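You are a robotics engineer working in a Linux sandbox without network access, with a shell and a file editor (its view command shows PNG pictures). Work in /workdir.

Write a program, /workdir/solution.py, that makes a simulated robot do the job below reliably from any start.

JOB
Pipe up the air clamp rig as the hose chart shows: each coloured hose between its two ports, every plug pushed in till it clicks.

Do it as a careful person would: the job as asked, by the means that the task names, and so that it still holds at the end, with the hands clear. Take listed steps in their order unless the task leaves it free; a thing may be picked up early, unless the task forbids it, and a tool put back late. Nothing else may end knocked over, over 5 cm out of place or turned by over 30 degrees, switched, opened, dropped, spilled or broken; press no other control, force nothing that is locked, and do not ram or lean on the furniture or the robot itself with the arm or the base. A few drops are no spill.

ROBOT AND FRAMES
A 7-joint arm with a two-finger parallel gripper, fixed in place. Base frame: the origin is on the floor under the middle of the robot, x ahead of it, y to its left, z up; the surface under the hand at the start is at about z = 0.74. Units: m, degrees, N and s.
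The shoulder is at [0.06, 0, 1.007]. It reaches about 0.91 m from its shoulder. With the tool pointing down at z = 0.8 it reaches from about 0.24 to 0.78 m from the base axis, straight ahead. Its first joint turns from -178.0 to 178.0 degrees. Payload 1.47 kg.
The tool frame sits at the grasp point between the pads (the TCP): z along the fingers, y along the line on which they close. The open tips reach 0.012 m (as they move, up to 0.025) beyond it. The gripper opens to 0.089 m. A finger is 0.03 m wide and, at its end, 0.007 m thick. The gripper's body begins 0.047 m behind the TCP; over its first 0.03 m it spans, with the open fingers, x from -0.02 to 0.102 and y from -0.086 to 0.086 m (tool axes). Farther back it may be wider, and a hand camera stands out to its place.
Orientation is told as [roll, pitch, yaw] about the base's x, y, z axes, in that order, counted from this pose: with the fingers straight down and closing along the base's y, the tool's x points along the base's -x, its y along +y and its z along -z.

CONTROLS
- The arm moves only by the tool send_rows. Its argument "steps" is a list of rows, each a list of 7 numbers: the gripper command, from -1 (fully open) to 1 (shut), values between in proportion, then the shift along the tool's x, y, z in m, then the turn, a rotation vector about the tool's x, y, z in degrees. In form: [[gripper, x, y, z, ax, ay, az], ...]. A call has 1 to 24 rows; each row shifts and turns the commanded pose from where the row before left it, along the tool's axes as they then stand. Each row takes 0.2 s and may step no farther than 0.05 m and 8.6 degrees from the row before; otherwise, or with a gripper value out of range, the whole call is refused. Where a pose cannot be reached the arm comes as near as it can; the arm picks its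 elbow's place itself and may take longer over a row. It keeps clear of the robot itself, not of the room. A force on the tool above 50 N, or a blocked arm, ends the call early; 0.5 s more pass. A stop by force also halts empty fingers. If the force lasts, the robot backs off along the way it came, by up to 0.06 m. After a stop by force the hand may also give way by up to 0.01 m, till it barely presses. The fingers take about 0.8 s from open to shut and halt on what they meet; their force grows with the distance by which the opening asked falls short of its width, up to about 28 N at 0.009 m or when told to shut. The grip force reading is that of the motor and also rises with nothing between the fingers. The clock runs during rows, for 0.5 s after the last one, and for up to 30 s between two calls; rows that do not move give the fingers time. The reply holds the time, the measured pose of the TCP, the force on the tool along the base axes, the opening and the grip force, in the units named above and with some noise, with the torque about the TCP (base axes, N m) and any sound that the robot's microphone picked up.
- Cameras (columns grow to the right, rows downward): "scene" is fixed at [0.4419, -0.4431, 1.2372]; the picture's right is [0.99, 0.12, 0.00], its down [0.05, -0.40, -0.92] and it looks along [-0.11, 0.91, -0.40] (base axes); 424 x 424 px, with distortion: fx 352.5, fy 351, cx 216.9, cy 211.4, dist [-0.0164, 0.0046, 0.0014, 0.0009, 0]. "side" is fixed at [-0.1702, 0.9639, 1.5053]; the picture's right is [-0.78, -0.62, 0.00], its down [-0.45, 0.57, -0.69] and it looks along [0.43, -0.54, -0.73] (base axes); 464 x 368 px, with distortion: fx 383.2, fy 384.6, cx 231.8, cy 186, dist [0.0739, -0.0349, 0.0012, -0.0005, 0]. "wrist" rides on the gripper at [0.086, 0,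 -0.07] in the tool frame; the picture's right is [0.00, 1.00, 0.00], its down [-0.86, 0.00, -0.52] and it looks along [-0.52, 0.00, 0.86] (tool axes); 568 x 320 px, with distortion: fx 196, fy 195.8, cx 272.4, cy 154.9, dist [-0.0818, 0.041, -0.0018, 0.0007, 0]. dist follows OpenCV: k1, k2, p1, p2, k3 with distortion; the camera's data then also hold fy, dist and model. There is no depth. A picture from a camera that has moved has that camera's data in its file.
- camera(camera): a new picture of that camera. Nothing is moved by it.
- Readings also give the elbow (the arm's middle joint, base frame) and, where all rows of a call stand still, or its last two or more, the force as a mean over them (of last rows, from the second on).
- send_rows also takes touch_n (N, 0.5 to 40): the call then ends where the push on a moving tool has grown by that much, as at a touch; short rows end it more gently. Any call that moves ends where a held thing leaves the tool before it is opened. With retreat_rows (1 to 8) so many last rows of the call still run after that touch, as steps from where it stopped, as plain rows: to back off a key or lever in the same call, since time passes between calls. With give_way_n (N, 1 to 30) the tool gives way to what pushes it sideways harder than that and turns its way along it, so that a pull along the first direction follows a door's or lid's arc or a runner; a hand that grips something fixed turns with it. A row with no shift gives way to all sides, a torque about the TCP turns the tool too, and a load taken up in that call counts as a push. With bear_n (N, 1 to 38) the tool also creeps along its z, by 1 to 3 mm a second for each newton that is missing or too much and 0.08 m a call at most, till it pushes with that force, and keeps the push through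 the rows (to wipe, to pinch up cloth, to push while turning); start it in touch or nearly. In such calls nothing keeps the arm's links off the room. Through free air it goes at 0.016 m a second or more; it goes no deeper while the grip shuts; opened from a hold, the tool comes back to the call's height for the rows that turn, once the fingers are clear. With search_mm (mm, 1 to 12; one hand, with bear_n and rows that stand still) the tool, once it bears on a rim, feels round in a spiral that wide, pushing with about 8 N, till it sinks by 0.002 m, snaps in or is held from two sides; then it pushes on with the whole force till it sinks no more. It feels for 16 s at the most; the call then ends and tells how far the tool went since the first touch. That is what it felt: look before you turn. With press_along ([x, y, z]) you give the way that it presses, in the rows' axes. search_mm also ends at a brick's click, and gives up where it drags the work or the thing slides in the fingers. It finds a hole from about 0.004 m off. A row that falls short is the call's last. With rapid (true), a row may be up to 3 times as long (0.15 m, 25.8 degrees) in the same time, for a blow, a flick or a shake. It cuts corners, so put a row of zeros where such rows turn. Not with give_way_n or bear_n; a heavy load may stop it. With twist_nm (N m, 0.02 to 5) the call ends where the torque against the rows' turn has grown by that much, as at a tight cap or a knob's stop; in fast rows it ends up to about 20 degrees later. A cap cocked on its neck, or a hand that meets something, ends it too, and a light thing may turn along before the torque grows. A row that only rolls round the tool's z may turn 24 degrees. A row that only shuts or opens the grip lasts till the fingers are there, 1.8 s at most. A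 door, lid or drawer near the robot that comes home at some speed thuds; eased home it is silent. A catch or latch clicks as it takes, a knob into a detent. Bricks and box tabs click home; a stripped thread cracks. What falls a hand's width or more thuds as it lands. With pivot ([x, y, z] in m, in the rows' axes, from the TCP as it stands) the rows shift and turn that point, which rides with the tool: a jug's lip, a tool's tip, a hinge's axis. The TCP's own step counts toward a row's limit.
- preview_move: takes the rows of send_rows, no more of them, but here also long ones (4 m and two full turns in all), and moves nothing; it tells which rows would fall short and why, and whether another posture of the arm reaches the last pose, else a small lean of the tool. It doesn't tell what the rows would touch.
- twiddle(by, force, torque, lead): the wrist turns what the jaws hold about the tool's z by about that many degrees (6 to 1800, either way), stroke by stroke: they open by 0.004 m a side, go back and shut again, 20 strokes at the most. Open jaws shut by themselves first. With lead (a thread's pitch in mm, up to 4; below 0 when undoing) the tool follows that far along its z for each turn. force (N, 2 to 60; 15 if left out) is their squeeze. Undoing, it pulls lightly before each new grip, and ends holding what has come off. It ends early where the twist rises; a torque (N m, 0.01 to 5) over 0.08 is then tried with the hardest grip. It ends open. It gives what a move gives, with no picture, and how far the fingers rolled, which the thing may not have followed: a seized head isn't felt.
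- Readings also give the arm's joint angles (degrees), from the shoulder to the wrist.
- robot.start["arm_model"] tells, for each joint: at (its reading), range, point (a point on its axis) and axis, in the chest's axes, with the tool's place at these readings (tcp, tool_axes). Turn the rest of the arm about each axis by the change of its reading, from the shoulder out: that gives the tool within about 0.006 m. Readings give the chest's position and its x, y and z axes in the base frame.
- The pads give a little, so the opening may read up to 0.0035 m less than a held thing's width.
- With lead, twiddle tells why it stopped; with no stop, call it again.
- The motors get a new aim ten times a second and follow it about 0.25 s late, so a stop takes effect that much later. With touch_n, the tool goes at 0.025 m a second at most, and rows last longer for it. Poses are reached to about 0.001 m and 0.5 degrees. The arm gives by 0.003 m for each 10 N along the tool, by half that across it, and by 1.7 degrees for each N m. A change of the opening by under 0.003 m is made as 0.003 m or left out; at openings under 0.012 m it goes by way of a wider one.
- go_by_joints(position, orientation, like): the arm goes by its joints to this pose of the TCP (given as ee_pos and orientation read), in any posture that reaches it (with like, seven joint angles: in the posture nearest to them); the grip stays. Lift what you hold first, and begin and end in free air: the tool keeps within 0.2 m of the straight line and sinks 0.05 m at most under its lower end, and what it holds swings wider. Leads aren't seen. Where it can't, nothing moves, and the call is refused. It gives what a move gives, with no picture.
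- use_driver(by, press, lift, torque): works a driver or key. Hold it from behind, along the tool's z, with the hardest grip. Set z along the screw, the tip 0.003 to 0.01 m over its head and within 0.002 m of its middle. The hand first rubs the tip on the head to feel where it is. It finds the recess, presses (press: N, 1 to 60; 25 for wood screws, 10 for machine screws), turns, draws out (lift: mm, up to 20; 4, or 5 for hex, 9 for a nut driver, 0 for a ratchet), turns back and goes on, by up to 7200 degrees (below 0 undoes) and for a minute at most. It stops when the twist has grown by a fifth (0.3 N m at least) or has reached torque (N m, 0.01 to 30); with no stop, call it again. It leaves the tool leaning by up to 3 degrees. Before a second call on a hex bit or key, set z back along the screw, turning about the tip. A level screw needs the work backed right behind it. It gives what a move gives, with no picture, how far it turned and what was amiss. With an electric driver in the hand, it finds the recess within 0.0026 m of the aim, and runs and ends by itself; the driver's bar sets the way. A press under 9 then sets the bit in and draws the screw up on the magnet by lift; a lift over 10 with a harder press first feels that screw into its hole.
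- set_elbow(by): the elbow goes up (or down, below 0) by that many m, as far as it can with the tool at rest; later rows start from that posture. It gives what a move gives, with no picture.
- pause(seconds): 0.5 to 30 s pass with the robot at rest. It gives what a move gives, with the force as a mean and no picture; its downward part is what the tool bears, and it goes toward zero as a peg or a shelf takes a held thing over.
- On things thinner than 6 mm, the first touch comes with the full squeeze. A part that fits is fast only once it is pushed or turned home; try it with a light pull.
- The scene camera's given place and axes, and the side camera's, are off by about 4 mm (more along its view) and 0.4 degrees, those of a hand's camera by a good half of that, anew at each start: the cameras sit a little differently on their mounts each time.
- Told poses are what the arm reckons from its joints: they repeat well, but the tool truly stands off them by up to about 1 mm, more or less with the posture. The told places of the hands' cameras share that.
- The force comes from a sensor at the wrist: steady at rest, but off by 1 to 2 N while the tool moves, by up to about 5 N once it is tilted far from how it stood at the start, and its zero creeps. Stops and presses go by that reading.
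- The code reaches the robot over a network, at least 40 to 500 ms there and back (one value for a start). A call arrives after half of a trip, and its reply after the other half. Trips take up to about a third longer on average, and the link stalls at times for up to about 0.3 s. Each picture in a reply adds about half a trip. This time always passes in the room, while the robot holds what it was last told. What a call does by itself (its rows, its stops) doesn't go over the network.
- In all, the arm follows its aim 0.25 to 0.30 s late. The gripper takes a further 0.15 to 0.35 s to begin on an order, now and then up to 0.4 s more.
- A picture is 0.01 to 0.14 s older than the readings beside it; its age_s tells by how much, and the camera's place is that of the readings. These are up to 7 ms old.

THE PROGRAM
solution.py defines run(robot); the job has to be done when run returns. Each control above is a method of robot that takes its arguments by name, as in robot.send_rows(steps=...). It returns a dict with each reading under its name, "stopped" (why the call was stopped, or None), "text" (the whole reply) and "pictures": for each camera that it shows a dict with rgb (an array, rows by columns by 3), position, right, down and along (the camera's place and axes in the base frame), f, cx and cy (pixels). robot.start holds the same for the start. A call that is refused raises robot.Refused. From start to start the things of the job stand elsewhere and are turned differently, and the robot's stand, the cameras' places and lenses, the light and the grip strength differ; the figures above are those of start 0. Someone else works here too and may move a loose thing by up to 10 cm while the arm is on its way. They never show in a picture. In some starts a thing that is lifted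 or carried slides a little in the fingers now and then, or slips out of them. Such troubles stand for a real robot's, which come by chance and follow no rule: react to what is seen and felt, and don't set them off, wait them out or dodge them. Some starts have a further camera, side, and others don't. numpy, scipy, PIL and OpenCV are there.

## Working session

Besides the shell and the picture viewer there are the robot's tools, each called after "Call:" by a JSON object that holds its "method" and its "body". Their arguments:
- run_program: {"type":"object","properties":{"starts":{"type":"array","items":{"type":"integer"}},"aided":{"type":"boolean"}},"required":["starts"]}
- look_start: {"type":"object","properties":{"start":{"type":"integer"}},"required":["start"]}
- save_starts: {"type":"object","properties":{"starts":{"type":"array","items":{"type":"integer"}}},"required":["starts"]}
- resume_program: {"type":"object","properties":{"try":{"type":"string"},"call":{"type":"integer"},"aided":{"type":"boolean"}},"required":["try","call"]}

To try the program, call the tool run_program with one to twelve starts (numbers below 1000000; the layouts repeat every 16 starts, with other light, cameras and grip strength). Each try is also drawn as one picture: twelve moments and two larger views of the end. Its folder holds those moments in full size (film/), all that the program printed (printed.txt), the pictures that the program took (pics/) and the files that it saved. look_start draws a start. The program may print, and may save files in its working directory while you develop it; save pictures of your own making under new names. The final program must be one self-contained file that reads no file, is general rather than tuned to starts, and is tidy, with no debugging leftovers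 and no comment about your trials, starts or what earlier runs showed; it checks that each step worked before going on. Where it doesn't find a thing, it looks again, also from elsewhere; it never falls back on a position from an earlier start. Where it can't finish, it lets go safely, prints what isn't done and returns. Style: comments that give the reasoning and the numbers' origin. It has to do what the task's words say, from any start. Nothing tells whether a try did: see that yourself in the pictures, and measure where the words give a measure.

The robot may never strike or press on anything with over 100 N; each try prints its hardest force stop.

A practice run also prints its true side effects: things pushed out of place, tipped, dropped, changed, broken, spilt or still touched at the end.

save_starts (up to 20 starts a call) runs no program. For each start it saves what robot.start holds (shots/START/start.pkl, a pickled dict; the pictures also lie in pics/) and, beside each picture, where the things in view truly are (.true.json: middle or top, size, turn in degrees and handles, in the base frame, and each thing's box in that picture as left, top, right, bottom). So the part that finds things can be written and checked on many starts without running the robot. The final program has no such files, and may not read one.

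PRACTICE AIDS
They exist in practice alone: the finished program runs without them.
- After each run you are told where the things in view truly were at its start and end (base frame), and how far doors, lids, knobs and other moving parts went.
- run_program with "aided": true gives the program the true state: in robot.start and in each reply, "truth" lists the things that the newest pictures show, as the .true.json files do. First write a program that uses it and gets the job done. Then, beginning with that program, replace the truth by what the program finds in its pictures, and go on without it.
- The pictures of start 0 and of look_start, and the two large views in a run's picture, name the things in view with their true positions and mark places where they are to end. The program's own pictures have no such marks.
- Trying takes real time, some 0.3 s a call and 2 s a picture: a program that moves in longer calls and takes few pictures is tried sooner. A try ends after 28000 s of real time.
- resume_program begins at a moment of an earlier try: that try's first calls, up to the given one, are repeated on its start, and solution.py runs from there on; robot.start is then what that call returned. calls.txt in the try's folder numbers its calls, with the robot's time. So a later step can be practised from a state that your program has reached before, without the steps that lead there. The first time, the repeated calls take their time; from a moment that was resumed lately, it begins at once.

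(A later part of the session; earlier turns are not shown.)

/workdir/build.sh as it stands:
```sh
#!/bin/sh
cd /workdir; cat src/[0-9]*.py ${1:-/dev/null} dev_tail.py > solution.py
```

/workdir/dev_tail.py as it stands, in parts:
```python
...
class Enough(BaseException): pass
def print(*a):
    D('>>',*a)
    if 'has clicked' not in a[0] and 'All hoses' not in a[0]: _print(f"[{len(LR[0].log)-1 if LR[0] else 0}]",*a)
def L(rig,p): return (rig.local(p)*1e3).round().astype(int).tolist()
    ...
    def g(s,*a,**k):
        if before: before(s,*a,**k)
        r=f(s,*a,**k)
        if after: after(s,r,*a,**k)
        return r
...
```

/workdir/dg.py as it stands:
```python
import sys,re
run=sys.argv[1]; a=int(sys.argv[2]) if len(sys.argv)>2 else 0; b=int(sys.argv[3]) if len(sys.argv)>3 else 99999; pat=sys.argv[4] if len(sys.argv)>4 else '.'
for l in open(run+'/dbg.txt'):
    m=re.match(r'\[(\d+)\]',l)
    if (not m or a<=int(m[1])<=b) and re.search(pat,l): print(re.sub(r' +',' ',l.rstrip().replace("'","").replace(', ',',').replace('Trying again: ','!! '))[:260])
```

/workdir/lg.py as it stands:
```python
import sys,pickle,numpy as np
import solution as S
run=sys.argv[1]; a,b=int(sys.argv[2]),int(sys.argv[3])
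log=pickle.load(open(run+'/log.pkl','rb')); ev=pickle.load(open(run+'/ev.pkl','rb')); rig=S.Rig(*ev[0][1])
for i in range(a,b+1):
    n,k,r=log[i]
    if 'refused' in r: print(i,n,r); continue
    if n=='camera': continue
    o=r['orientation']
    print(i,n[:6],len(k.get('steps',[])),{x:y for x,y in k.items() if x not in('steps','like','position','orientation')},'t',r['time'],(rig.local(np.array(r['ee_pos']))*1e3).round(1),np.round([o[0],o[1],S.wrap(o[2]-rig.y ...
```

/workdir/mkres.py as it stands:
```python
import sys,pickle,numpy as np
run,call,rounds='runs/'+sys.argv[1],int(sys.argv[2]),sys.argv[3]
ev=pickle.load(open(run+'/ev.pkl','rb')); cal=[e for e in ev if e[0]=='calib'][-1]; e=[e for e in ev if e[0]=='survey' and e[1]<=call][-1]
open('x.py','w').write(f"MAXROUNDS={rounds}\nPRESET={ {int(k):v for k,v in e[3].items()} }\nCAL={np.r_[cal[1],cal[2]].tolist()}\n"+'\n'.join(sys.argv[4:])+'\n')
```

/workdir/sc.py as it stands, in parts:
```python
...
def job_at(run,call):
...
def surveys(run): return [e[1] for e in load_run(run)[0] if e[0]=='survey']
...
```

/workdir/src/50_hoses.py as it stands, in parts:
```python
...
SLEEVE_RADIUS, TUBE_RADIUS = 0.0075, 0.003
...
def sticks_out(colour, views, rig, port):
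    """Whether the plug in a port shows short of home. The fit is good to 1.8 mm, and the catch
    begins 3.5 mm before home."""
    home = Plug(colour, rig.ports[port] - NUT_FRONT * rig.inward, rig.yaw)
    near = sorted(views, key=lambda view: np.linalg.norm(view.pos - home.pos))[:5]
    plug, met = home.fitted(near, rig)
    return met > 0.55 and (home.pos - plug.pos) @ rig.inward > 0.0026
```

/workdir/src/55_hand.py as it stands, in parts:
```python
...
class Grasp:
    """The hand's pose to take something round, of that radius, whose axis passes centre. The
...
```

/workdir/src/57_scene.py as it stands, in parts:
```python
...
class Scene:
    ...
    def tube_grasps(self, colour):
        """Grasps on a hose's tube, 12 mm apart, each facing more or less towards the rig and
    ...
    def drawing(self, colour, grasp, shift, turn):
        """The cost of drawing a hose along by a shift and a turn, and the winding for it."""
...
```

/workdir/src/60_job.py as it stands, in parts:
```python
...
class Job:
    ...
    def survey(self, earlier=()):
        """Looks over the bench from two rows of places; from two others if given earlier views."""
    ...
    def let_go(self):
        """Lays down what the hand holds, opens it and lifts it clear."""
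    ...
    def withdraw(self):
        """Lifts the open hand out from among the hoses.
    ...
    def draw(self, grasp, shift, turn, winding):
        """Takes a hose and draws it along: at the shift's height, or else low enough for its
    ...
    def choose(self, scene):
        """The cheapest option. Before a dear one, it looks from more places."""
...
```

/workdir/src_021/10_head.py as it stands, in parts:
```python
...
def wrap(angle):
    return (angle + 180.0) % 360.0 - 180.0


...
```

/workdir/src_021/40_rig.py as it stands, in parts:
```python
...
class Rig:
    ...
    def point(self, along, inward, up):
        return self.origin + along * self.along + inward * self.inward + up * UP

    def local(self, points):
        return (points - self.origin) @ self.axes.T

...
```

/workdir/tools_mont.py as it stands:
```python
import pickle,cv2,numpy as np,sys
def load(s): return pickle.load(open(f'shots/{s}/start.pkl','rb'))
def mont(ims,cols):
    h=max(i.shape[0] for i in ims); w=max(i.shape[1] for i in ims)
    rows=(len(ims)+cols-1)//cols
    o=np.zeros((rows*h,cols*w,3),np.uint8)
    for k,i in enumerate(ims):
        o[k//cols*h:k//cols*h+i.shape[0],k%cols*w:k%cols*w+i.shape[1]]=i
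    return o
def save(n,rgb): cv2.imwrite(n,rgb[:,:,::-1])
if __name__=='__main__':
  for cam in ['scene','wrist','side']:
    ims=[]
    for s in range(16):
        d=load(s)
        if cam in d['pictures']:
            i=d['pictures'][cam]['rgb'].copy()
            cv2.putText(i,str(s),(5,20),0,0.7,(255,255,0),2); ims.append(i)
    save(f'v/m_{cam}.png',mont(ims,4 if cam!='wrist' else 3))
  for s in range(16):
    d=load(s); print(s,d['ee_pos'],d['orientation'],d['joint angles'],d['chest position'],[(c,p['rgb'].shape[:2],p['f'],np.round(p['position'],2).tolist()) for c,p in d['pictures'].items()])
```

```bash
cd /workdir; ls runs | tail -3; python lg.py runs/023_start20 1 10; python dg.py runs/023_start20; cat x.py
```

```text
021_start31
022_start22
023_start20
1 send_r 1 {} t 936.0 [  23.6 -131.9   32.9] [-0.5 -0.2 10.9] F [3.2 2.3 1.6] gap 0.0244 0.0 J [58, 24, -6, 121, 4, 35, 174]  
2 send_r 4 {'touch_n': 3} t 939.0 [  25.2 -133.2   80.9] [-0.5 -0.1 10.9] F [ 3.3  2.2 -0.4] gap 0.024 0.1 J [58, 18, -7, 120, 2, 42, 174] stopped in row 3: the force on the tool changed by 
3 send_r 2 {'touch_n': 6} t 940.7 [  24.5 -133.9   61.9] [-0.5 -0.2 10.9] F [2.8 1.8 1. ] gap 0.024 0.0 J [58, 20, -7, 121, 3, 39, 174]  
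4 send_r 3 {'touch_n': 3} t 942.7 [  26.4 -133.7   82.7] [-0.5 -0.2 10.9] F [3.9 2.8 0. ] gap 0.024 0.1 J [58, 18, -7, 120, 2, 42, 174] stopped in row 2: the force on the tool changed by 
5 send_r 2 {'touch_n': 6} t 944.4 [  35.8 -122.9   72.6] [-0.4 -0.2 10.9] F [-0.2  0.6  1.3] gap 0.024 0.1 J [57, 20, -7, 118, 3, 41, 172]  
6 send_r 3 {'touch_n': 3} t 946.9 [  35.8 -123.3  114.9] [-0.4 -0.2 10.9] F [-0.2  0.6  1. ] gap 0.024 0.0 J [57, 16, -7, 117, 2, 47, 173]  
7 send_r 2 {'touch_n': 3} t 949.2 [  36.5 -123.4  149.7] [ 0.1 -0.2 10.9] F [-0.1  0.6  1.4] gap 0.024 0.2 J [57, 13, -7, 115, 2, 52, 173]  
8 send_r 1 {} t 950.1 [  36.5 -123.4  149.5] [ 0.1 -0.2 10.9] F [-0.2  0.6  1.3] gap 0.024 0.0 J [57, 13, -7, 115, 2, 52, 173]  
9 send_r 3 {} t 951.4 [ 1.000e-01 -1.598e+02  1.707e+02] [ 0.1  0.2 17.7] F [-0.1  0.8  1.5] gap 0.024 0.1 J [60, 6, -5, 120, 1, 55, 172]  
[30] SURVEY t=973 mem=663 cpu=7 green [-33,-102,7] y27 r0 | green [18,-74,8] y40 r-4 MISSING []
MAXROUNDS=0
PRESET={9: 'black', 6: 'black', 8: 'yellow', 4: 'yellow', 3: 'red', 1: 'blue', 2: 'blue', 0: 'red'}
CAL=[0.4485445586240354, 0.5066123199403099, 0.7390976292225191, 45.06719315218132, -0.0015917669447001294, -0.0007677261130285451, -0.00235462686334925, 0.0025902701274726756, 0.0013248778562173276, 0.0018616319396928575]
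def FIRST(s): s.let_go()
```

```bash
cd /workdir
python mkres.py 021_start26 560 14; ./build.sh x.py
```

```text
(no output)
```

Call:
{"method": "resume_program", "body": {"try": "021_start26", "call": 560, "aided": true}}

```text
start 26: the program ran to its end; ended at 1357 s after 443 calls; force stops 0; side effects: none; picture: runs/024_start26/film.png
truly, at the start (base frame, m): blue air hose middle [0.043, 0.548, 0.744]; blue hose plug middle [0.059, 0.674, 0.747], turned -29.0 degrees; blue hose plug middle [0.14, 0.63, 0.747], turned -29.0 degrees; red air hose middle [0.168, 0.452, 0.744]; red hose plug middle [0.257, 0.542, 0.747], turned -66.0 degrees; red hose plug middle [0.294, 0.458, 0.747], turned -66.0 degrees; yellow air hose middle [0.288, 0.363, 0.744]; yellow hose plug middle [0.394, 0.432, 0.747], turned -78.0 degrees; yellow hose plug middle [0.413, 0.342, 0.747], turned -78.0 degrees; green air hose middle [0.544, 0.23, 0.744]; green hose plug middle [0.581, 0.351, 0.747], turned -38.0 degrees; green hose plug middle [0.653, 0.294, 0.747], turned -38.0 degrees; black air hose middle [0.433, 0.161, 0.745]; black hose plug middle [0.545, 0.226, 0.748], turned -79.0 degrees; black hose plug middle [0.556, 0.131, 0.747], turned -82.0 degrees
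truly, at the end (base frame, m): blue air hose middle [0.249, 0.528, 0.766]; blue hose plug middle [0.29, 0.651, 0.785], turned -45.0 degrees; blue hose plug middle [0.372, 0.57, 0.785], turned -45.0 degrees; red air hose middle [0.244, 0.556, 0.766]; red hose plug middle [0.223, 0.718, 0.785], turned -44.0 degrees; red hose plug middle [0.407, 0.535, 0.785], turned -46.0 degrees; yellow air hose middle [0.455, 0.34, 0.771]; yellow hose plug middle [0.443, 0.499, 0.785], turned -44.0 degrees; yellow hose plug middle [0.615, 0.326, 0.785], turned -45.0 degrees; green air hose middle [0.463, 0.321, 0.754]; green hose plug middle [0.478, 0.464, 0.785], turned -44.0 degrees; green hose plug middle [0.625, 0.303, 0.747], turned -79.0 degrees; black air hose middle [0.537, 0.265, 0.766]; black hose plug middle [0.513, 0.428, 0.785], turned -45.0 degrees; black hose plug middle [0.7, 0.241, 0.785], turned -46.0 degrees
[21] The black plug is not in VALVE P.
draw [176] Trying again: the hose has caught on something.
draw [231] Trying again: the hose has caught on something.
draw [283] Trying again: the hose has caught on something.
draw [339] Trying again: the hose has caught on something.
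draw [395] Trying again: the hose has caught on something.
clicks 2 pokes 1 real 528
```

```bash
cd /workdir; python dg.py runs/024_start26 | sed 's/SURVEY t=[0-9]* mem=[0-9]* cpu=[0-9]*//' | cut -c1-200; python lg.py runs/024_start26 170 182 | cut -c1-150
```

```text
[21] >> The black plug is not in VALVE P.
[21]  green [271,-19,7] y-27 r1 | black [178,-79,9] y40 r-5 MISSING []
[21] options [(black,6,0.3)] best 0.3
[21] PIPE black [178,-79,9] y40 r-5 -> VALVE P [0.3,-1.0,0.0]
[29] close black [178,-79,9] y40 r-7 moved [ 0.2 -0.3 0.1] ERR [ 0.2 -0.7 0.5] 0 -4
[29] take [181,-82,26] y40 ro0 p0 gap27 bite7.7 in0
[33] taken gap 0.0148 [0.4 0.3 0.1] j5 6.6
[41] hold True [-5.1 -0.1 17. ] rise -5.0 len 7.9 TRUE [-5.5 -0.1 17.9] -3
[41] bore [-0. 0. 0.1]
[51] poke tip [-35.5 -0.1 19.9] pitch -5.0 3.2@4(-0,-0) 4.4@9(-0,2) 7.6@7(-0,-1) 8.3@13(-0,1) 8.9@17(-1,2) 9.9@23(-1,3) 10.5@25(-0,1) 14.6@20(-0,-3) snap
[51] >> The black hose has clicked into VALVE P.
[75]  green [268,-18,7] y-34 r1 MISSING []
[75] options [] best 75.5
[98]  green [268,-18,7] y-34 r1 MISSING []
[98] options [] best 0.0
[122] press -59.6@0(0,-0) -57.2@1(0,-0) -53.6@1(-0,-0) -51.3@1(-0,0) -48.4@3(0,0) -48.2@9(0,2) -48.0@14(1,3) -47.6@20(0,3) -46.5@21(0,2) -46.2@25(-0,1) -46.0@32(0,1) -45.8@36(1,2) -45.8@35(-0,1) -45.7
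[122] >> The yellow hose has clicked into VALVE C.
[145]  green [264,-19,7] y-34 r1 MISSING []
[145] options [] best 73.8
[169]  green [264,-19,7] y-34 r0 MISSING []
[169] options [] best 72.4
[169] DRAW [236,-61,26] y-33 ro0 p0 gap26 bite2.4 in0 [ 17. -11. 0.] 0 0
[170] take [236,-61,26] y-33 ro0 p0 gap26 bite2.4 in0
[174] taken gap 0.0053 [-0.4 0.1 0. ] j5 2.5
[176] >> !! the hose has caught on something.
[201]  green [263,-20,7] y-33 r1 MISSING []
[201] options [] best 77.4
[224]  green [263,-20,7] y-33 r1 MISSING []
[224] options [] best 74.2
[224] DRAW [227,-76,26] y-30 ro0 p0 gap26 bite2.4 in0 [ 17. -11. 0.] 0 0
[225] take [227,-76,26] y-30 ro0 p0 gap26 bite2.4 in0
[229] taken gap 0.0053 [-0.6 -0.7 0.2] j5 1.8
[231] >> !! the hose has caught on something.
[254]  green [266,-22,7] y-34 r1 MISSING []
[254] options [] best 77.8
[276]  green [266,-22,7] y-34 r2 MISSING []
[276] options [] best 84.5
[276] DRAW [229,-79,26] y-31 ro0 p0 gap18 bite2.4 in0 [ 17. -11. 0.] 0 0
[277] take [229,-79,26] y-31 ro0 p0 gap18 bite2.4 in0
[281] taken gap 0.0056 [-0.7 0.6 0.5] j5 2.2
[283] >> !! the hose has caught on something.
[308]  green [266,-24,7] y-35 r1 MISSING []
[308] options [] best 79.9
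[332]  green [266,-23,7] y-34 r0 MISSING []
[332] options [] best 87.5
[332] DRAW [239,-65,26] y-32 ro0 p0 gap18 bite2.4 in0 [ 17. -11. 0.] 0 0
[333] take [239,-65,26] y-32 ro0 p0 gap18 bite2.4 in0
[337] taken gap 0.0053 [-0.4 -0.6 0.3] j5 2.3
[339] >> !! the hose has caught on something.
[364]  green [264,-24,7] y-34 r1 MISSING []
[364] options [] best 82.1
[388]  green [264,-24,7] y-34 r1 MISSING []
[388] options [] best 98.2
[388] DRAW [237,-65,26] y-33 ro0 p0 gap18 bite2.4 in0 [ 17. -11. 0.] 0 0
[389] take [237,-65,26] y-33 ro0 p0 gap18 bite2.4 in0
[393] taken gap 0.0053 [0.3 0.1 0.4] j5 3.0
[395] >> !! the hose has caught on something.
[420]  green [264,-25,7] y-34 r1 MISSING []
[420] options [] best 77.7
[443]  green [264,-25,7] y-34 r0 MISSING []
170 send_r 7 {} t 978.7 [219.  -86.6 150.9] [  0.    0.  -32.6] F [ 0.6 -0.2  0. ] gap 0.0245 0.1 J [34, 22, -3, 101, 1, 57, -162]  
171 send_r 1 {} t 979.5 [219.2 -86.7 150.8] [  0.    0.  -32.6] F [ 0.6 -0.3 -0.1] gap 0.0245 0.1 J [34, 22, -3, 101, 2, 57, -162]  
172 send_r 2 {} t 980.6 [236.3 -61.5 150.4] [  0.    0.1 -32.6] F [ 0.4 -0.6 -0.4] gap 0.0245 0.0 J [32, 27, -3, 93, 2, 60, -164]  
173 send_r 5 {'touch_n': 5} t 986.5 [235.3 -60.8  25.8] [  0.    0.  -32.6] F [ 0.6 -0.5 -0.1] gap 0.0245 0.0 J [32, 38, -3, 98, 2, 44, -164]  
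174 send_r 1 {} t 987.7 [235.3 -61.2  25.6] [  0.    0.  -32.6] F [ 0.7 -1.3 -0. ] gap 0.0053 28.1 J [32, 38, -3, 98, 2, 44, -164]  
175 send_r 2 {'touch_n': 5} t 988.8 [235.5 -61.2  30.7] [  0.    0.2 -32.6] F [ 0.2 -2.6 -3.4] gap 0.0053 27.8 J [32, 38, -3, 98, 2, 45, -164]  
176 send_r 2 {'touch_n': 5} t 990.1 [238.  -62.1  31.6] [  0.    0.1 -32.5] F [-0.5  0.2 -3.7] gap 0.0053 27.9 J [32, 37, -2, 98, 2, 45, -164] stopped
177 send_r 1 {} t 991.6 [238.2 -62.5  32.1] [  0.1  -0.1 -32.5] F [ 0.4 -0.1 -1.5] gap 0.0245 0.1 J [32, 37, -2, 98, 2, 44, -164]  
178 send_r 4 {'touch_n': 3} t 995.7 [238.1 -62.7 115.3] [  0.1  -0.1 -32.5] F [ 0.5 -0.5 -0.3] gap 0.0245 0.1 J [31, 30, -2, 96, 1, 55, -164]  
179 send_r 2 {'touch_n': 3} t 998.0 [238.7 -62.6 149.5] [  0.1  -0.1 -32.5] F [ 0.6 -0.4 -0.5] gap 0.0245 0.1 J [31, 27, -1, 94, 1, 59, -163]  
180 send_r 3 {} t 999.2 [220.1 -50.5 150.1] [  0.   -0.1 -21.2] F [ 0.3 -0.4  0. ] gap 0.0245 0.1 J [30, 28, 1, 91, -1, 60, -172]  
182 send_r 5 {} t 1001.2 [ 69.8 -49.6 150. ] [-0.2  0.1 -6.8] F [ 0.6 -0.6 -0.4] gap 0.0245 0.1 J [41, 26, 6, 95, -3, 59, -170]  
```

```bash
cd /workdir; cat src/30_view.py src/40_rig.py
```

```text
# ------------------------------------------------------------------------------- the camera

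class View:
    """A picture of the wrist camera with its projection. mount corrects the told place (m) and
    axes (rad) of the camera, both in the camera's own axes."""

    def __init__(self, picture, arm, mount):
        self.rgb = np.ascontiguousarray(picture["rgb"])
        self.told_pos = np.array(picture["position"], float)
        left, _, right = np.linalg.svd(np.array([picture[k] for k in ("right", "down", "along")]))
        self.told_axes = left @ right
        self.focal = np.array([picture["f"], picture.get("fy", picture["f"])])
        self.centre = np.array([picture["cx"], picture["cy"]])
        self.dist = np.array(picture.get("dist", np.zeros(5)), float)
        self.tool_pos, self.tool_axes, self.gap = arm.pos, arm.axes, arm.gap
        self.remount(mount)

    def remount(self, mount):
        self.pos = self.told_pos + mount[:3] @ self.told_axes
        self.axes = Rotation.from_rotvec(mount[3:]).as_matrix() @ self.told_axes

    def distort(self, x, y):
        k1, k2, p1, p2, k3 = self.dist
        r2 = np.minimum(x * x + y * y, 4.0)
        gain = 1 + r2 * (k1 + r2 * (k2 + r2 * k3))
        return np.stack([x * gain + 2 * p1 * x * y + p2 * (r2 + 2 * x * x),
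                         y * gain + p1 * (r2 + 2 * y * y) + 2 * p2 * x * y], -1)

    def depth(self, points):
        return (points - self.pos) @ self.axes[2]

    def project(self, points):
        q = (points - self.pos) @ self.axes.T
        z = np.maximum(q[..., 2], 1e-3)
        return self.distort(q[..., 0] / z, q[..., 1] / z) * self.focal + self.centre

    def ray(self, pixels):
        seen = (np.asarray(pixels, float) - self.centre) / self.focal
        xy = seen.copy()
        for _ in range(12):
            xy += 0.8 * (seen - self.distort(xy[..., 0], xy[..., 1]))
        return unit(np.concatenate([xy, np.ones_like(xy[..., :1])], -1) @ self.axes)

    def on_plane(self, pixels, point, normal=UP):
        rays = self.ray(pixels)
        return self.pos + rays * (((point - self.pos) @ normal) / (rays @ normal))[..., None]

    def sample(self, image, points, outside=0.0):
        """The image's values where points (any shape by 3) are seen."""
        pixels = self.project(points).astype(np.float32).reshape(-1, 2)
        # remap takes maps of under 32767 rows and columns.
        padded = np.resize(pixels, (-(-len(pixels) // 1024), 1024, 2))
        values = cv2.remap(image, padded, None, cv2.INTER_LINEAR, borderValue=(outside,) * 4)
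        values = values.reshape((-1,) + image.shape[2:])[:len(pixels)]
        return values.reshape(points.shape[:-1] + image.shape[2:])

    def sample_few(self, image, points, outside=-20.0):
        """The same without remap's steps of 1/32 pixel, which would upset a fit."""
        return ndimage.map_coordinates(image, self.project(points).T[::-1], float, 1, cval=outside)

    def balanced(self):
        """The picture as floats, scaled so that the bench's wood has its usual colour."""
        rgb = self.rgb.astype(np.float32) + 1.0
        warmth = np.log(rgb[..., 0] / rgb[..., 2])
        wood = (warmth > 0.25) & (warmth < 0.9) & (rgb[..., 1] > 50)
        if wood.mean() < 0.03:
            return rgb
        return rgb * (WOOD / np.median(rgb[wood], axis=0))

    def paint(self, corners):
        """Where the picture is covered by convex solids, each given by its corners."""
        cover = np.zeros(self.rgb.shape[:2], np.uint8)
        for points in corners:
            points = points[self.depth(points) > 0.01]
            if len(points) > 2:
                outline = cv2.convexHull(np.round(self.project(points)).astype(np.int32))
                cv2.fillConvexPoly(cover, outline, 1)
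        return cv2.dilate(cover, np.ones((5, 5), np.uint8)) > 0

    def behind_hand(self):
        boxes = hand_boxes(self.gap)[:-2]
        cover = self.paint([self.tool_pos + lattice(box, 3) @ self.tool_axes.T for box in boxes])
        # The outer links and the body fill the picture's foot, from 26 degrees below its axis.
        cover[int(self.centre[1] + 0.48 * self.focal[1]):] = True
        return cover

    def shares(self):
        return colour_shares(self.balanced)

    @remembered
    def outline(self, colour):
        """Each pixel's distance from the edge of that colour, in pixels; above 0 inside it."""
        inside = cv2.resize(self.shares[colour], None, fx=3, fy=3) > 0.5
        within, without = (cv2.distanceTransform(side.astype(np.uint8), cv2.DIST_L2, 5)
                           for side in (inside, ~inside))
        return np.clip(within - without - inside + 0.5, -60, 60)[1::3, 1::3] / 3

    @remembered
    def unclear(self, colour, rig):
        """1 where that colour could be hidden: by the hand or by another hose. Black can only be
        told in front of the wood, as the rig, the chart and the room have black of their own."""
        others = np.max([share for name, share in self.shares.items() if name != colour], 0)
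        hidden = (others > 0.5) & (self.shares[colour] < 0.5)
        hidden = cv2.dilate(hidden.astype(np.uint8), np.ones((3, 3), np.uint8)) > 0
        if colour == "black":
            wood = (blueness(cv2.blur(self.balanced, (3, 3))) < -0.15).astype(np.uint8)
            hidden |= cv2.morphologyEx(wood, cv2.MORPH_CLOSE, np.ones((31, 31), np.uint8)) == 0
            hidden |= self.paint(rig.solids())
        return (hidden | self.behind_hand).astype(np.float32)


def blueness(rgb):
    return (rgb[..., 2] - rgb[..., 0]) / (rgb[..., 2] + rgb[..., 0] + 20.0)


def colour_shares(rgb):
    """For each colour, how much of each pixel it fills (0 to 1), from a balanced picture.

    Each measure is 0.5 about midway between the wood, lit or shaded, and the hose. Brass counts
    as yellow. Black is told from shadow by being grey where shaded wood stays brown."""
    red, green, blue = np.moveaxis(cv2.GaussianBlur(rgb, (0, 0), 0.5), -1, 0)
    total = red + green + blue + 20.0
    shares = {
        "blue": ramp((blue - np.maximum(red, green)) / total, -0.02, 0.14),
        "red": ramp((red - green - np.abs(green - blue)) / total, 0.06, 0.26),
        "green": ramp((green - np.maximum(red, blue)) / total, -0.02, 0.14),
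        "yellow": np.minimum(ramp((green - blue) / total, 0.13, 0.25),
                             ramp((red - green) / total, -0.06, 0.0)),
    }
    around = cv2.morphologyEx(total, cv2.MORPH_CLOSE, np.ones((35, 35), np.uint8))
    dark = ramp(1.0 - total / cv2.blur(around, (15, 15)), 0.1, 0.4)
    grey = ramp((red - blue) / total, 0.15, 0.07)
    plain = ramp((np.max(rgb, -1) - np.min(rgb, -1)) / total, 0.2, 0.12)
    # Where blue or green blurs into the wood, the mixture is grey as well.
    fringe = cv2.dilate(np.maximum(shares["blue"], shares["green"]), np.ones((5, 5), np.uint8))
    black = np.min([dark, grey, plain, ramp(fringe, 0.7, 0.4)], 0)
    # A highlight runs along the tube and would split it in two.
    shares["black"] = cv2.morphologyEx(black, cv2.MORPH_CLOSE, np.ones((5, 5), np.uint8))
    return shares


# ---------------------------------------------------------------------------------- the rig

class Rig:
    """The rig's frame: its origin is on the bench under port C's mouth, the first axis runs
    along the row of ports to the right, the second into the ports and the third up."""

    def __init__(self, x, y, bench, yaw):
        self.origin = np.array([x, y, bench])
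        self.bench, self.yaw = bench, yaw
        self.along, self.inward = heading(yaw - 90.0), heading(yaw)
        self.axes = np.array([self.along, self.inward, UP])
        self.ports = self.point(PORT_ALONG[:, None], 0.0, PORT_HEIGHT)

    def point(self, along, inward, up):
        return self.origin + along * self.along + inward * self.inward + up * UP

    def local(self, points):
        return (points - self.origin) @ self.axes.T

    def solids(self):
        return [self.origin + lattice(box, 2) @ self.axes for box in RIG_BOXES]

    def skin(self):
        """Points on the rig's surface, 4 mm apart."""
        points = []
        for box in RIG_BOXES:
            ticks = [np.linspace(low, high, int((high - low) / 0.004) + 2)
                     for low, high in box.reshape(3, 2)]
            grid = np.stack(np.meshgrid(*ticks), -1).reshape(-1, 3)
            points.append(grid[np.any((grid == box[0::2]) | (grid == box[1::2]), 1)])
        return self.origin + np.vstack(points) @ self.axes

    def distance(self, points):
        """How far points are from the nearest part of the rig."""
        local = self.local(points)[..., None, :]
        outside = np.maximum(RIG_BOXES[:, 0::2] - local, local - RIG_BOXES[:, 1::2])
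        return np.linalg.norm(np.maximum(outside, 0.0), axis=-1).min(-1)


def collar_spots(view, height):
    """Where small blue spots lie, if they are at that height. A collar is 15 mm across."""
    blue = (blueness(view.balanced) > 0.1).astype(np.uint8)
    _, _, stats, centres = cv2.connectedComponentsWithStats(blue)
    spots = []
    for (_, _, width, tall, area), centre in zip(stats[1:], centres[1:]):
        spot = view.on_plane(centre, height * UP)
        depth = view.depth(spot)
        size = max(width, tall) * depth / view.focal[0]
        if 0.05 < depth < 0.6 and area >= 5 and 0.007 < size < 0.04:
            spots.append(spot)
    return spots


def match_rig(spots, bench):
    """The rig whose ports meet most of the spots, and which ports do. Its ports face the robot."""
    best, best_met, best_score = None, np.zeros(len(PORT_ALONG), bool), 0.0
    if len(spots) < 2:
        return best, best_met
    tree = cKDTree(spots)
    for a, b in itertools.permutations(spots, 2):
        span, yaw = np.linalg.norm(b - a), wrap(bearing(b - a) + 90.0)
        if span < 0.09 or heading(yaw) @ a < 0:
            continue
        for i, _ in np.argwhere(np.abs(PORT_ALONG - PORT_ALONG[:, None] - span) < 0.012):
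            rig = Rig(*(a - PORT_ALONG[i] * unit(b - a))[:2], bench, yaw)
            miss = tree.query(rig.ports)[0] / 0.014
            score = np.maximum(1 - miss ** 2, 0).sum()
            if score > best_score:
                best, best_met, best_score = rig, miss < 1, score
    return best, best_met


def find_bore(view, rig, port, reach):
    """The pixel of a port's bore, looked for within reach of where the rig has it, or None.

    The picture is unrolled onto the plane of the mouths, where the bore is a dark disc within
    a blue ring whatever the view."""
    cell = 0.00025
    ring = int(0.006 / cell)
    half = int(reach / cell) + ring
    ticks = np.arange(-half, half + 1) * cell
    plane = rig.ports[port] + ticks[None, :, None] * rig.along + ticks[:, None, None] * UP
    rgb = view.balanced
    blue = view.sample(np.maximum(rgb[..., 2] - 0.9 * rgb[..., 0], 0), plane)
    radius = np.hypot(*np.mgrid[-ring:ring + 1, -ring:ring + 1]) * cell
    inside = radius < 0.006
    pattern = np.clip((radius - BORE_RADIUS) / 0.001 + 0.5, 0, 1)
    pattern = ((pattern - pattern[inside].mean()) * inside).astype(np.float32)
    score = cv2.matchTemplate(blue, pattern, cv2.TM_CCORR)
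    row, col = np.array(np.unravel_index(score.argmax(), score.shape)) + ring
    turn = np.linspace(0, 2 * np.pi, 16, endpoint=False)
    rim = ndimage.map_coordinates(blue, [row + 20 * np.sin(turn), col + 20 * np.cos(turn)], order=1)
    whole = rim.min() > max(6.0, 0.2 * rim.max()) and blue[row, col] < 0.6 * np.median(rim)
    at_edge = max(abs(row - half), abs(col - half)) >= half - ring
    return view.project(plane[row, col]) if whole and not at_edge else None


def fit_rig(rig, sightings):
    """The rig and the camera's mount that best explain (view, port, pixel) sightings, with the
    median miss in pixels. The mount is held to its stated 2.5 mm and 0.25 degrees."""
    views = {id(view): view for view, _, _ in sightings}.values()

    def misses(x):
        ports = Rig(*x[:4]).ports
        for view in views:
            view.remount(x[4:])
        pixels = [view.project(ports[port]) - pixel for view, port, pixel in sightings]
        return np.r_[np.ravel(pixels) / 0.7, x[4:7] / 0.0025, x[7:] / 0.005]

    start = np.r_[rig.origin, rig.yaw, np.zeros(6)]
    scale = np.r_[[0.001] * 3, 0.1, [0.001] * 3, [0.002] * 3]
    x = least_squares(misses, start, x_scale=scale, loss="soft_l1").x
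    return Rig(*x[:4]), x[4:], 0.7 * np.median(np.abs(misses(x)[:-6]))
```

```bash
cd /workdir; sed -i 's/@ rig.inward > 0.0026/@ rig.inward > 0.003/' src/50_hoses.py; ./build.sh x.py; cat > t32.py <<'E'
import sys,numpy as np,solution as S,sc
from tools_mont import *
run,call=sys.argv[1].split(':'); job,scene=sc.job_at('runs/'+run,int(call)); rig=job.rig
print(' | '.join(f"{S.L(rig,g.centre)} y{S.wrap(g.yaw-rig.yaw):.0f} g{g.gap*1e3:.0f} c{c:.0f}".replace(', ',',') for c,g in sorted(scene.tube_grasps(sys.argv[2]),key=lambda w:rig.local(w[1].centre)[0])))
v=min(scene.views,key=lambda v:np.linalg.norm(v.pos-rig.point(float(sys.argv[3]),-0.2,0.25)))
im=sc.draw(scene,1.6)[:600,700:1500]
save('v/a.png',mont([im,cv2.resize(v.rgb,(800,450))[:450].repeat(1,0) if 0 else cv2.copyMakeBorder(cv2.resize(v.rgb[:,70:497],(800,600)),0,0,0,0,0)],2))
E
sed -i '1s/$/,cv2/' t32.py; python t32.py 024_start26:443 green 0.16
```

```text
[51,-56,36] y6 g18 c30 | [54,-70,33] y12 g18 c30 | [57,-81,30] y15 g18 c30 | [63,-101,24] y18 g18 c30 | [69,-120,18] y18 g12 c70 | [76,-138,6] y21 g34 c78 | [106,-181,3] y59 g12 c73 | [118,-186,3] y72 g12 c61 | [132,-189,3] y87 g12 c48 | [146,-187,3] y-78 g12 c39 | [161,-183,3] y-65 g12 c40 | [173,-175,3] y-53 g12 c51 | [184,-163,3] y-41 g12 c74 | [196,-142,3] y-27 g34 c106 | [203,-129,3] y-25 g34 c71 | [208,-117,3] y-27 g26 c69 | [214,-106,3] y-29 g26 c71 | [222,-94,3] y-29 g18 c63 | [227,-83,3] y-28 g18 c56 | [234,-71,3] y-31 g18 c20 | [242,-58,3] y-33 g26 c22
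```

View /workdir/v/a.png

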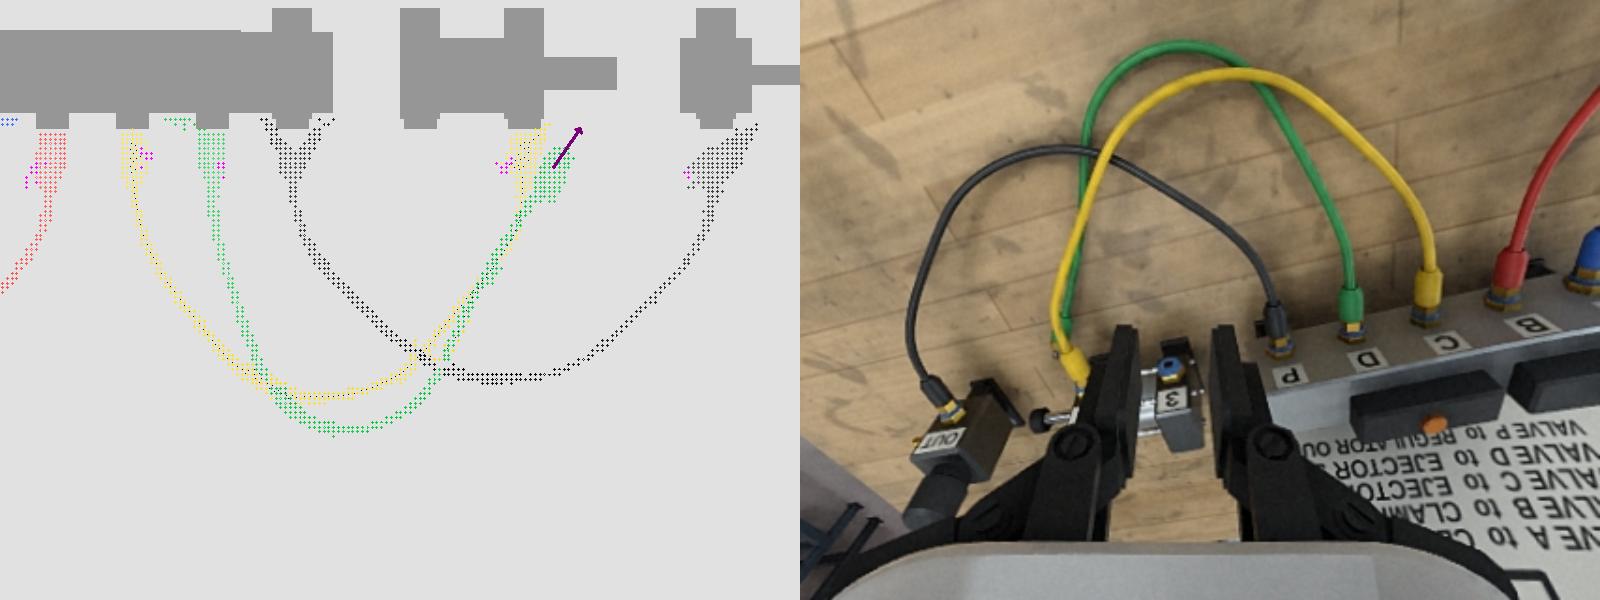

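```bash
cd /workdir; cat > exp4.txt <<'E'
def FIRST(s):
    s.chart=dict(enumerate("red blue blue red yellow green black green yellow black".split())); rig=s.rig
    for near,shift in STEPS:
        scene=s.survey()
        c,g=min(scene.tube_grasps('green'),key=lambda w:np.linalg.norm(rig.local(w[1].centre)[:2]*1e3-near))
        g=Grasp(rig,g.centre,TUBE_RADIUS,g.yaw,0.004); sh=np.array(shift)*1e-3@rig.axes
        try: s.draw(g,sh,0.0,scene.drawing('green',g,sh,0.0)[1])
        except Setback as e: print('!!',e,L(rig,s.arm.pos))
        s.let_go()
E
python mkres.py 024_start26 443 4 "STEPS=[((68,-112),(35,0,0)),((68,-112),(-30,0,0)),((63,-100),(0,0,60)),((150,-187),(0,-40,0))]" "$(cat exp4.txt)"; ./build.sh x.py
```

```text
(no output)
```

Call:
{"method": "resume_program", "body": {"try": "024_start26", "call": 443, "aided": false}}

```text
start 26: the program ran to its end; ended at 795 s after 141 calls; force stops 0; side effects: none; picture: runs/025_start26/film.png
truly, at the start (base frame, m): blue air hose middle [0.043, 0.548, 0.744]; blue hose plug middle [0.059, 0.674, 0.747], turned -29.0 degrees; blue hose plug middle [0.14, 0.63, 0.747], turned -29.0 degrees; red air hose middle [0.168, 0.452, 0.744]; red hose plug middle [0.257, 0.542, 0.747], turned -66.0 degrees; red hose plug middle [0.294, 0.458, 0.747], turned -66.0 degrees; yellow air hose middle [0.288, 0.363, 0.744]; yellow hose plug middle [0.394, 0.432, 0.747], turned -78.0 degrees; yellow hose plug middle [0.413, 0.342, 0.747], turned -78.0 degrees; green air hose middle [0.544, 0.23, 0.744]; green hose plug middle [0.581, 0.351, 0.747], turned -38.0 degrees; green hose plug middle [0.653, 0.294, 0.747], turned -38.0 degrees; black air hose middle [0.433, 0.161, 0.745]; black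 hose plug middle [0.545, 0.226, 0.748], turned -79.0 degrees; black hose plug middle [0.556, 0.131, 0.747], turned -82.0 degrees
truly, at the end (base frame, m): blue air hose middle [0.249, 0.528, 0.766]; blue hose plug middle [0.29, 0.651, 0.785], turned -45.0 degrees; blue hose plug middle [0.372, 0.57, 0.785], turned -45.0 degrees; red air hose middle [0.244, 0.556, 0.766]; red hose plug middle [0.223, 0.718, 0.785], turned -44.0 degrees; red hose plug middle [0.407, 0.535, 0.785], turned -46.0 degrees; yellow air hose middle [0.456, 0.338, 0.767]; yellow hose plug middle [0.442, 0.498, 0.785], turned -44.0 degrees; yellow hose plug middle [0.616, 0.326, 0.784], turned -46.0 degrees; green air hose middle [0.509, 0.205, 0.744]; green hose plug middle [0.54, 0.332, 0.747], turned -33.0 degrees; green hose plug middle [0.617, 0.269, 0.747], turned -38.0 degrees; black air hose middle [0.582, 0.154, 0.757]; black hose plug middle [0.546, 0.279, 0.747], turned -11.0 degrees; black hose plug middle [0.701, 0.241, 0.785], turned -45.0 degrees; hose chart middle [0.542, 0.702, 0.873], turned -53.0 degrees
[22] The green plug is not in VALVE D.
[22] The black plug is not in VALVE P.
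draw [26] !! something is under the fingers [211, -104, 46]
draw [54] !! something is under the fingers [208, -108, 43]
draw [83] !! something is under the fingers [211, -95, 45]
draw clicks 0 pokes 0 real 189
```

```bash
cd /workdir; python - <<'E'
s=open('exp4.txt').read()
s=s.replace("    for near,shift in STEPS:","    s.choose(s.survey())[2](); s.let_go()\n    for near,shift in STEPS:")
open('exp4.txt','w').write(s)
E
python mkres.py 021_start26 560 5 "STEPS=[((68,-112),(35,0,0)),((68,-112),(-30,0,0)),((63,-100),(0,0,60)),((150,-187),(0,-40,0))]" "$(cat exp4.txt)"; ./build.sh x.py
```

```text
(no output)
```

Call:
{"method": "resume_program", "body": {"try": "021_start26", "call": 560, "aided": true}}

```text
start 26: the program ran to its end; ended at 1036 s after 203 calls; force stops 0; side effects: none; picture: runs/026_start26/film.png
truly, at the start (base frame, m): blue air hose middle [0.043, 0.548, 0.744]; blue hose plug middle [0.059, 0.674, 0.747], turned -29.0 degrees; blue hose plug middle [0.14, 0.63, 0.747], turned -29.0 degrees; red air hose middle [0.168, 0.452, 0.744]; red hose plug middle [0.257, 0.542, 0.747], turned -66.0 degrees; red hose plug middle [0.294, 0.458, 0.747], turned -66.0 degrees; yellow air hose middle [0.288, 0.363, 0.744]; yellow hose plug middle [0.394, 0.432, 0.747], turned -78.0 degrees; yellow hose plug middle [0.413, 0.342, 0.747], turned -78.0 degrees; green air hose middle [0.544, 0.23, 0.744]; green hose plug middle [0.581, 0.351, 0.747], turned -38.0 degrees; green hose plug middle [0.653, 0.294, 0.747], turned -38.0 degrees; black air hose middle [0.433, 0.161, 0.745]; black hose plug middle [0.545, 0.226, 0.748], turned -79.0 degrees; black hose plug middle [0.556, 0.131, 0.747], turned -82.0 degrees
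truly, at the end (base frame, m): blue air hose middle [0.249, 0.528, 0.766]; blue hose plug middle [0.29, 0.651, 0.785], turned -45.0 degrees; blue hose plug middle [0.372, 0.57, 0.785], turned -45.0 degrees; red air hose middle [0.244, 0.556, 0.766]; red hose plug middle [0.223, 0.718, 0.785], turned -44.0 degrees; red hose plug middle [0.407, 0.535, 0.785], turned -46.0 degrees; yellow air hose middle [0.455, 0.339, 0.772]; yellow hose plug middle [0.442, 0.498, 0.785], turned -43.0 degrees; yellow hose plug middle [0.615, 0.326, 0.785], turned -47.0 degrees; green air hose middle [0.437, 0.338, 0.755]; green hose plug middle [0.478, 0.464, 0.785], turned -45.0 degrees; green hose plug middle [0.584, 0.336, 0.747], turned -72.0 degrees; black air hose middle [0.537, 0.265, 0.766]; black hose plug middle [0.513, 0.428, 0.785], turned -45.0 degrees; black hose plug middle [0.7, 0.241, 0.785], turned -46.0 degrees; hose chart middle [0.542, 0.702, 0.873], turned -53.0 degrees
[20] The black plug is not in VALVE P.
draw [81] !! the hose has caught on something [81, -103, 48]
draw draw [144] !! the hose has caught on something [51, -104, 91]
draw [176] !! something is under the fingers [145, -175, 33]
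clicks 1 pokes 1 real 358
```

```bash
cd /workdir; python dg.py runs/026_start26 70 210 'SURVEY|DRAW|taken|>>' | sed 's/SURVEY t=[0-9]* mem=[0-9]* cpu=[0-9]*//'; cat > t33.py <<'E'
import sys,numpy as np,solution as S,sc,cv2
from tools_mont import *
run=sys.argv[1]; a,b=int(sys.argv[2]),int(sys.argv[3]); x0,x1=(int((float(x)+520)*0.9) for x in sys.argv[4:6]); ims=[]
for call in [c for c in sc.surveys('runs/'+run) if a<=c<=b]:
    job,scene=sc.job_at('runs/'+run,call); i=sc.draw(scene,0.9)[30:360,x0:x1].copy(); cv2.putText(i,str(call),(5,320),0,0.5,(0,0,0),1); ims.append(i)
save('v/a.png',mont(ims,4))
E
python t33.py 026_start26 70 210 -40 400; python lg.py runs/026_start26 79 83 | cut -c1-130;  python lg.py runs/026_start26 111 114 | cut -c1-130; python lg.py runs/026_start26 143 146 | cut -c1-130
```

```text
[74]  green [267,-19,7] y-34 r2 MISSING []
[74] DRAW [66,-106,40] y22 ro0 p0 gap14 bite9.0 in0 [35. -0. 0.] 0 -1
[79] taken gap 0.0048 [ 0.1 0.2 -0.8] j5 -1.4
[81] >> !! the hose has caught on something [81,-103,48]
[105]  green [264,-18,7] y-31 r1 MISSING []
[105] DRAW [69,-106,40] y22 ro0 p0 gap14 bite9.0 in0 [-30. 0. 0.] 0 -1
[111] taken gap 0.0048 [ 0.2 0.2 -0.1] j5 1.3
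[137]  green [213,-31,7] y-26 r2 MISSING []
[137] DRAW [51,-105,40] y3 ro0 p0 gap14 bite9.0 in0 [ 0. 0. 60.] 0 -1
[143] taken gap 0.0053 [-0.3 -0.8 0.7] j5 14.4
[144] >> !! the hose has caught on something [51,-104,91]
[169]  green [213,-31,7] y-27 r1 MISSING []
[169] DRAW [146,-176,26] y-41 ro0 p0 gap14 bite2.4 in0 [ 0. -40. 0.] 0 0
[176] >> !! something is under the fingers [145,-175,33]
[203]  green [212,-31,7] y-27 r1 MISSING []
79 send_r 1 {} t 857.5 [  65.9 -105.5   39.2] [ 0.   0.3 22. ] F [ 0.5 -0.2  0.3] gap 0.0048 27.9 J [45, 27, 2, 115, -1, 39, 161] 
80 send_r 2 {'touch_n': 5} t 858.6 [  65.8 -106.2   46.5] [ 0.2 -0.1 21.5] F [ 1.1 -1.3 -1. ] gap 0.0048 27.9 J [45, 26, 2, 115, -
81 send_r 2 {'touch_n': 5} t 860.3 [  80.7 -103.    47.7] [-0.3 -0.5 21.7] F [-1.3  2.1 -0.3] gap 0.0048 28.2 J [44, 26, 1, 115, -
82 send_r 1 {} t 861.5 [  81.1 -105.3   46.4] [-0.3 -0.5 21.7] F [-0.2  0.5 -0.2] gap 0.024 0.0 J [44, 25, 1, 116, -1, 39, 159]  
83 send_r 3 {'touch_n': 3} t 865.1 [  81.3 -106.1  115. ] [-0.3 -0.5 21.7] F [ 0.8 -0.1 -0.2] gap 0.024 0.1 J [44, 18, 1, 114, -1,
111 send_r 1 {} t 905.0 [  69.1 -105.9   39.9] [-0.1 -0.1 21.5] F [ 0.6 -0.4  0. ] gap 0.0048 28.0 J [48, 26, -2, 115, 1, 38, 159]
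112 send_r 2 {'touch_n': 5} t 906.0 [  68.5 -106.3   45.9] [-0.1  0.  21.6] F [ 1.1 -2.5 -0.8] gap 0.0048 28.1 J [48, 26, -2, 115,
113 send_r 2 {'touch_n': 5} t 908.1 [  40.  -105.9   45.4] [-0.1  0.  21.4] F [ 1.8 -2.3 -0.7] gap 0.0048 27.5 J [51, 26, -2, 115,
114 send_r 1 {} t 909.3 [  39.2 -105.5   46.1] [-0.1  0.  21.4] F [ 1.8 -0.9 -0.3] gap 0.024 0.0 J [51, 26, -2, 115, 1, 39, 163]  
143 send_r 1 {} t 951.8 [  50.4 -106.1   40.7] [-0.1 -0.3  2.2] F [-0.4  1.5  1.8] gap 0.0053 28.0 J [68, 28, -20, 115, 14, 39, 17
144 send_r 3 {'touch_n': 5} t 954.9 [  51.2 -104.4   91.3] [-0.1  0.   2.2] F [ 0.4  1.7 -3.5] gap 0.0053 28.1 J [69, 22, -22, 113
145 send_r 1 {} t 956.4 [  51.9 -104.9   91.2] [-0.1  0.1  2.8] F [ 0.4  0.5 -1.2] gap 0.024 0.1 J [69, 22, -22, 113, 11, 46, 173]
146 send_r 2 {'touch_n': 3} t 958.2 [  51.7 -105.3  115.3] [-0.1  0.1  2.7] F [ 0.6 -0.3 -0.2] gap 0.024 0.0 J [69, 20, -22, 112, 
```

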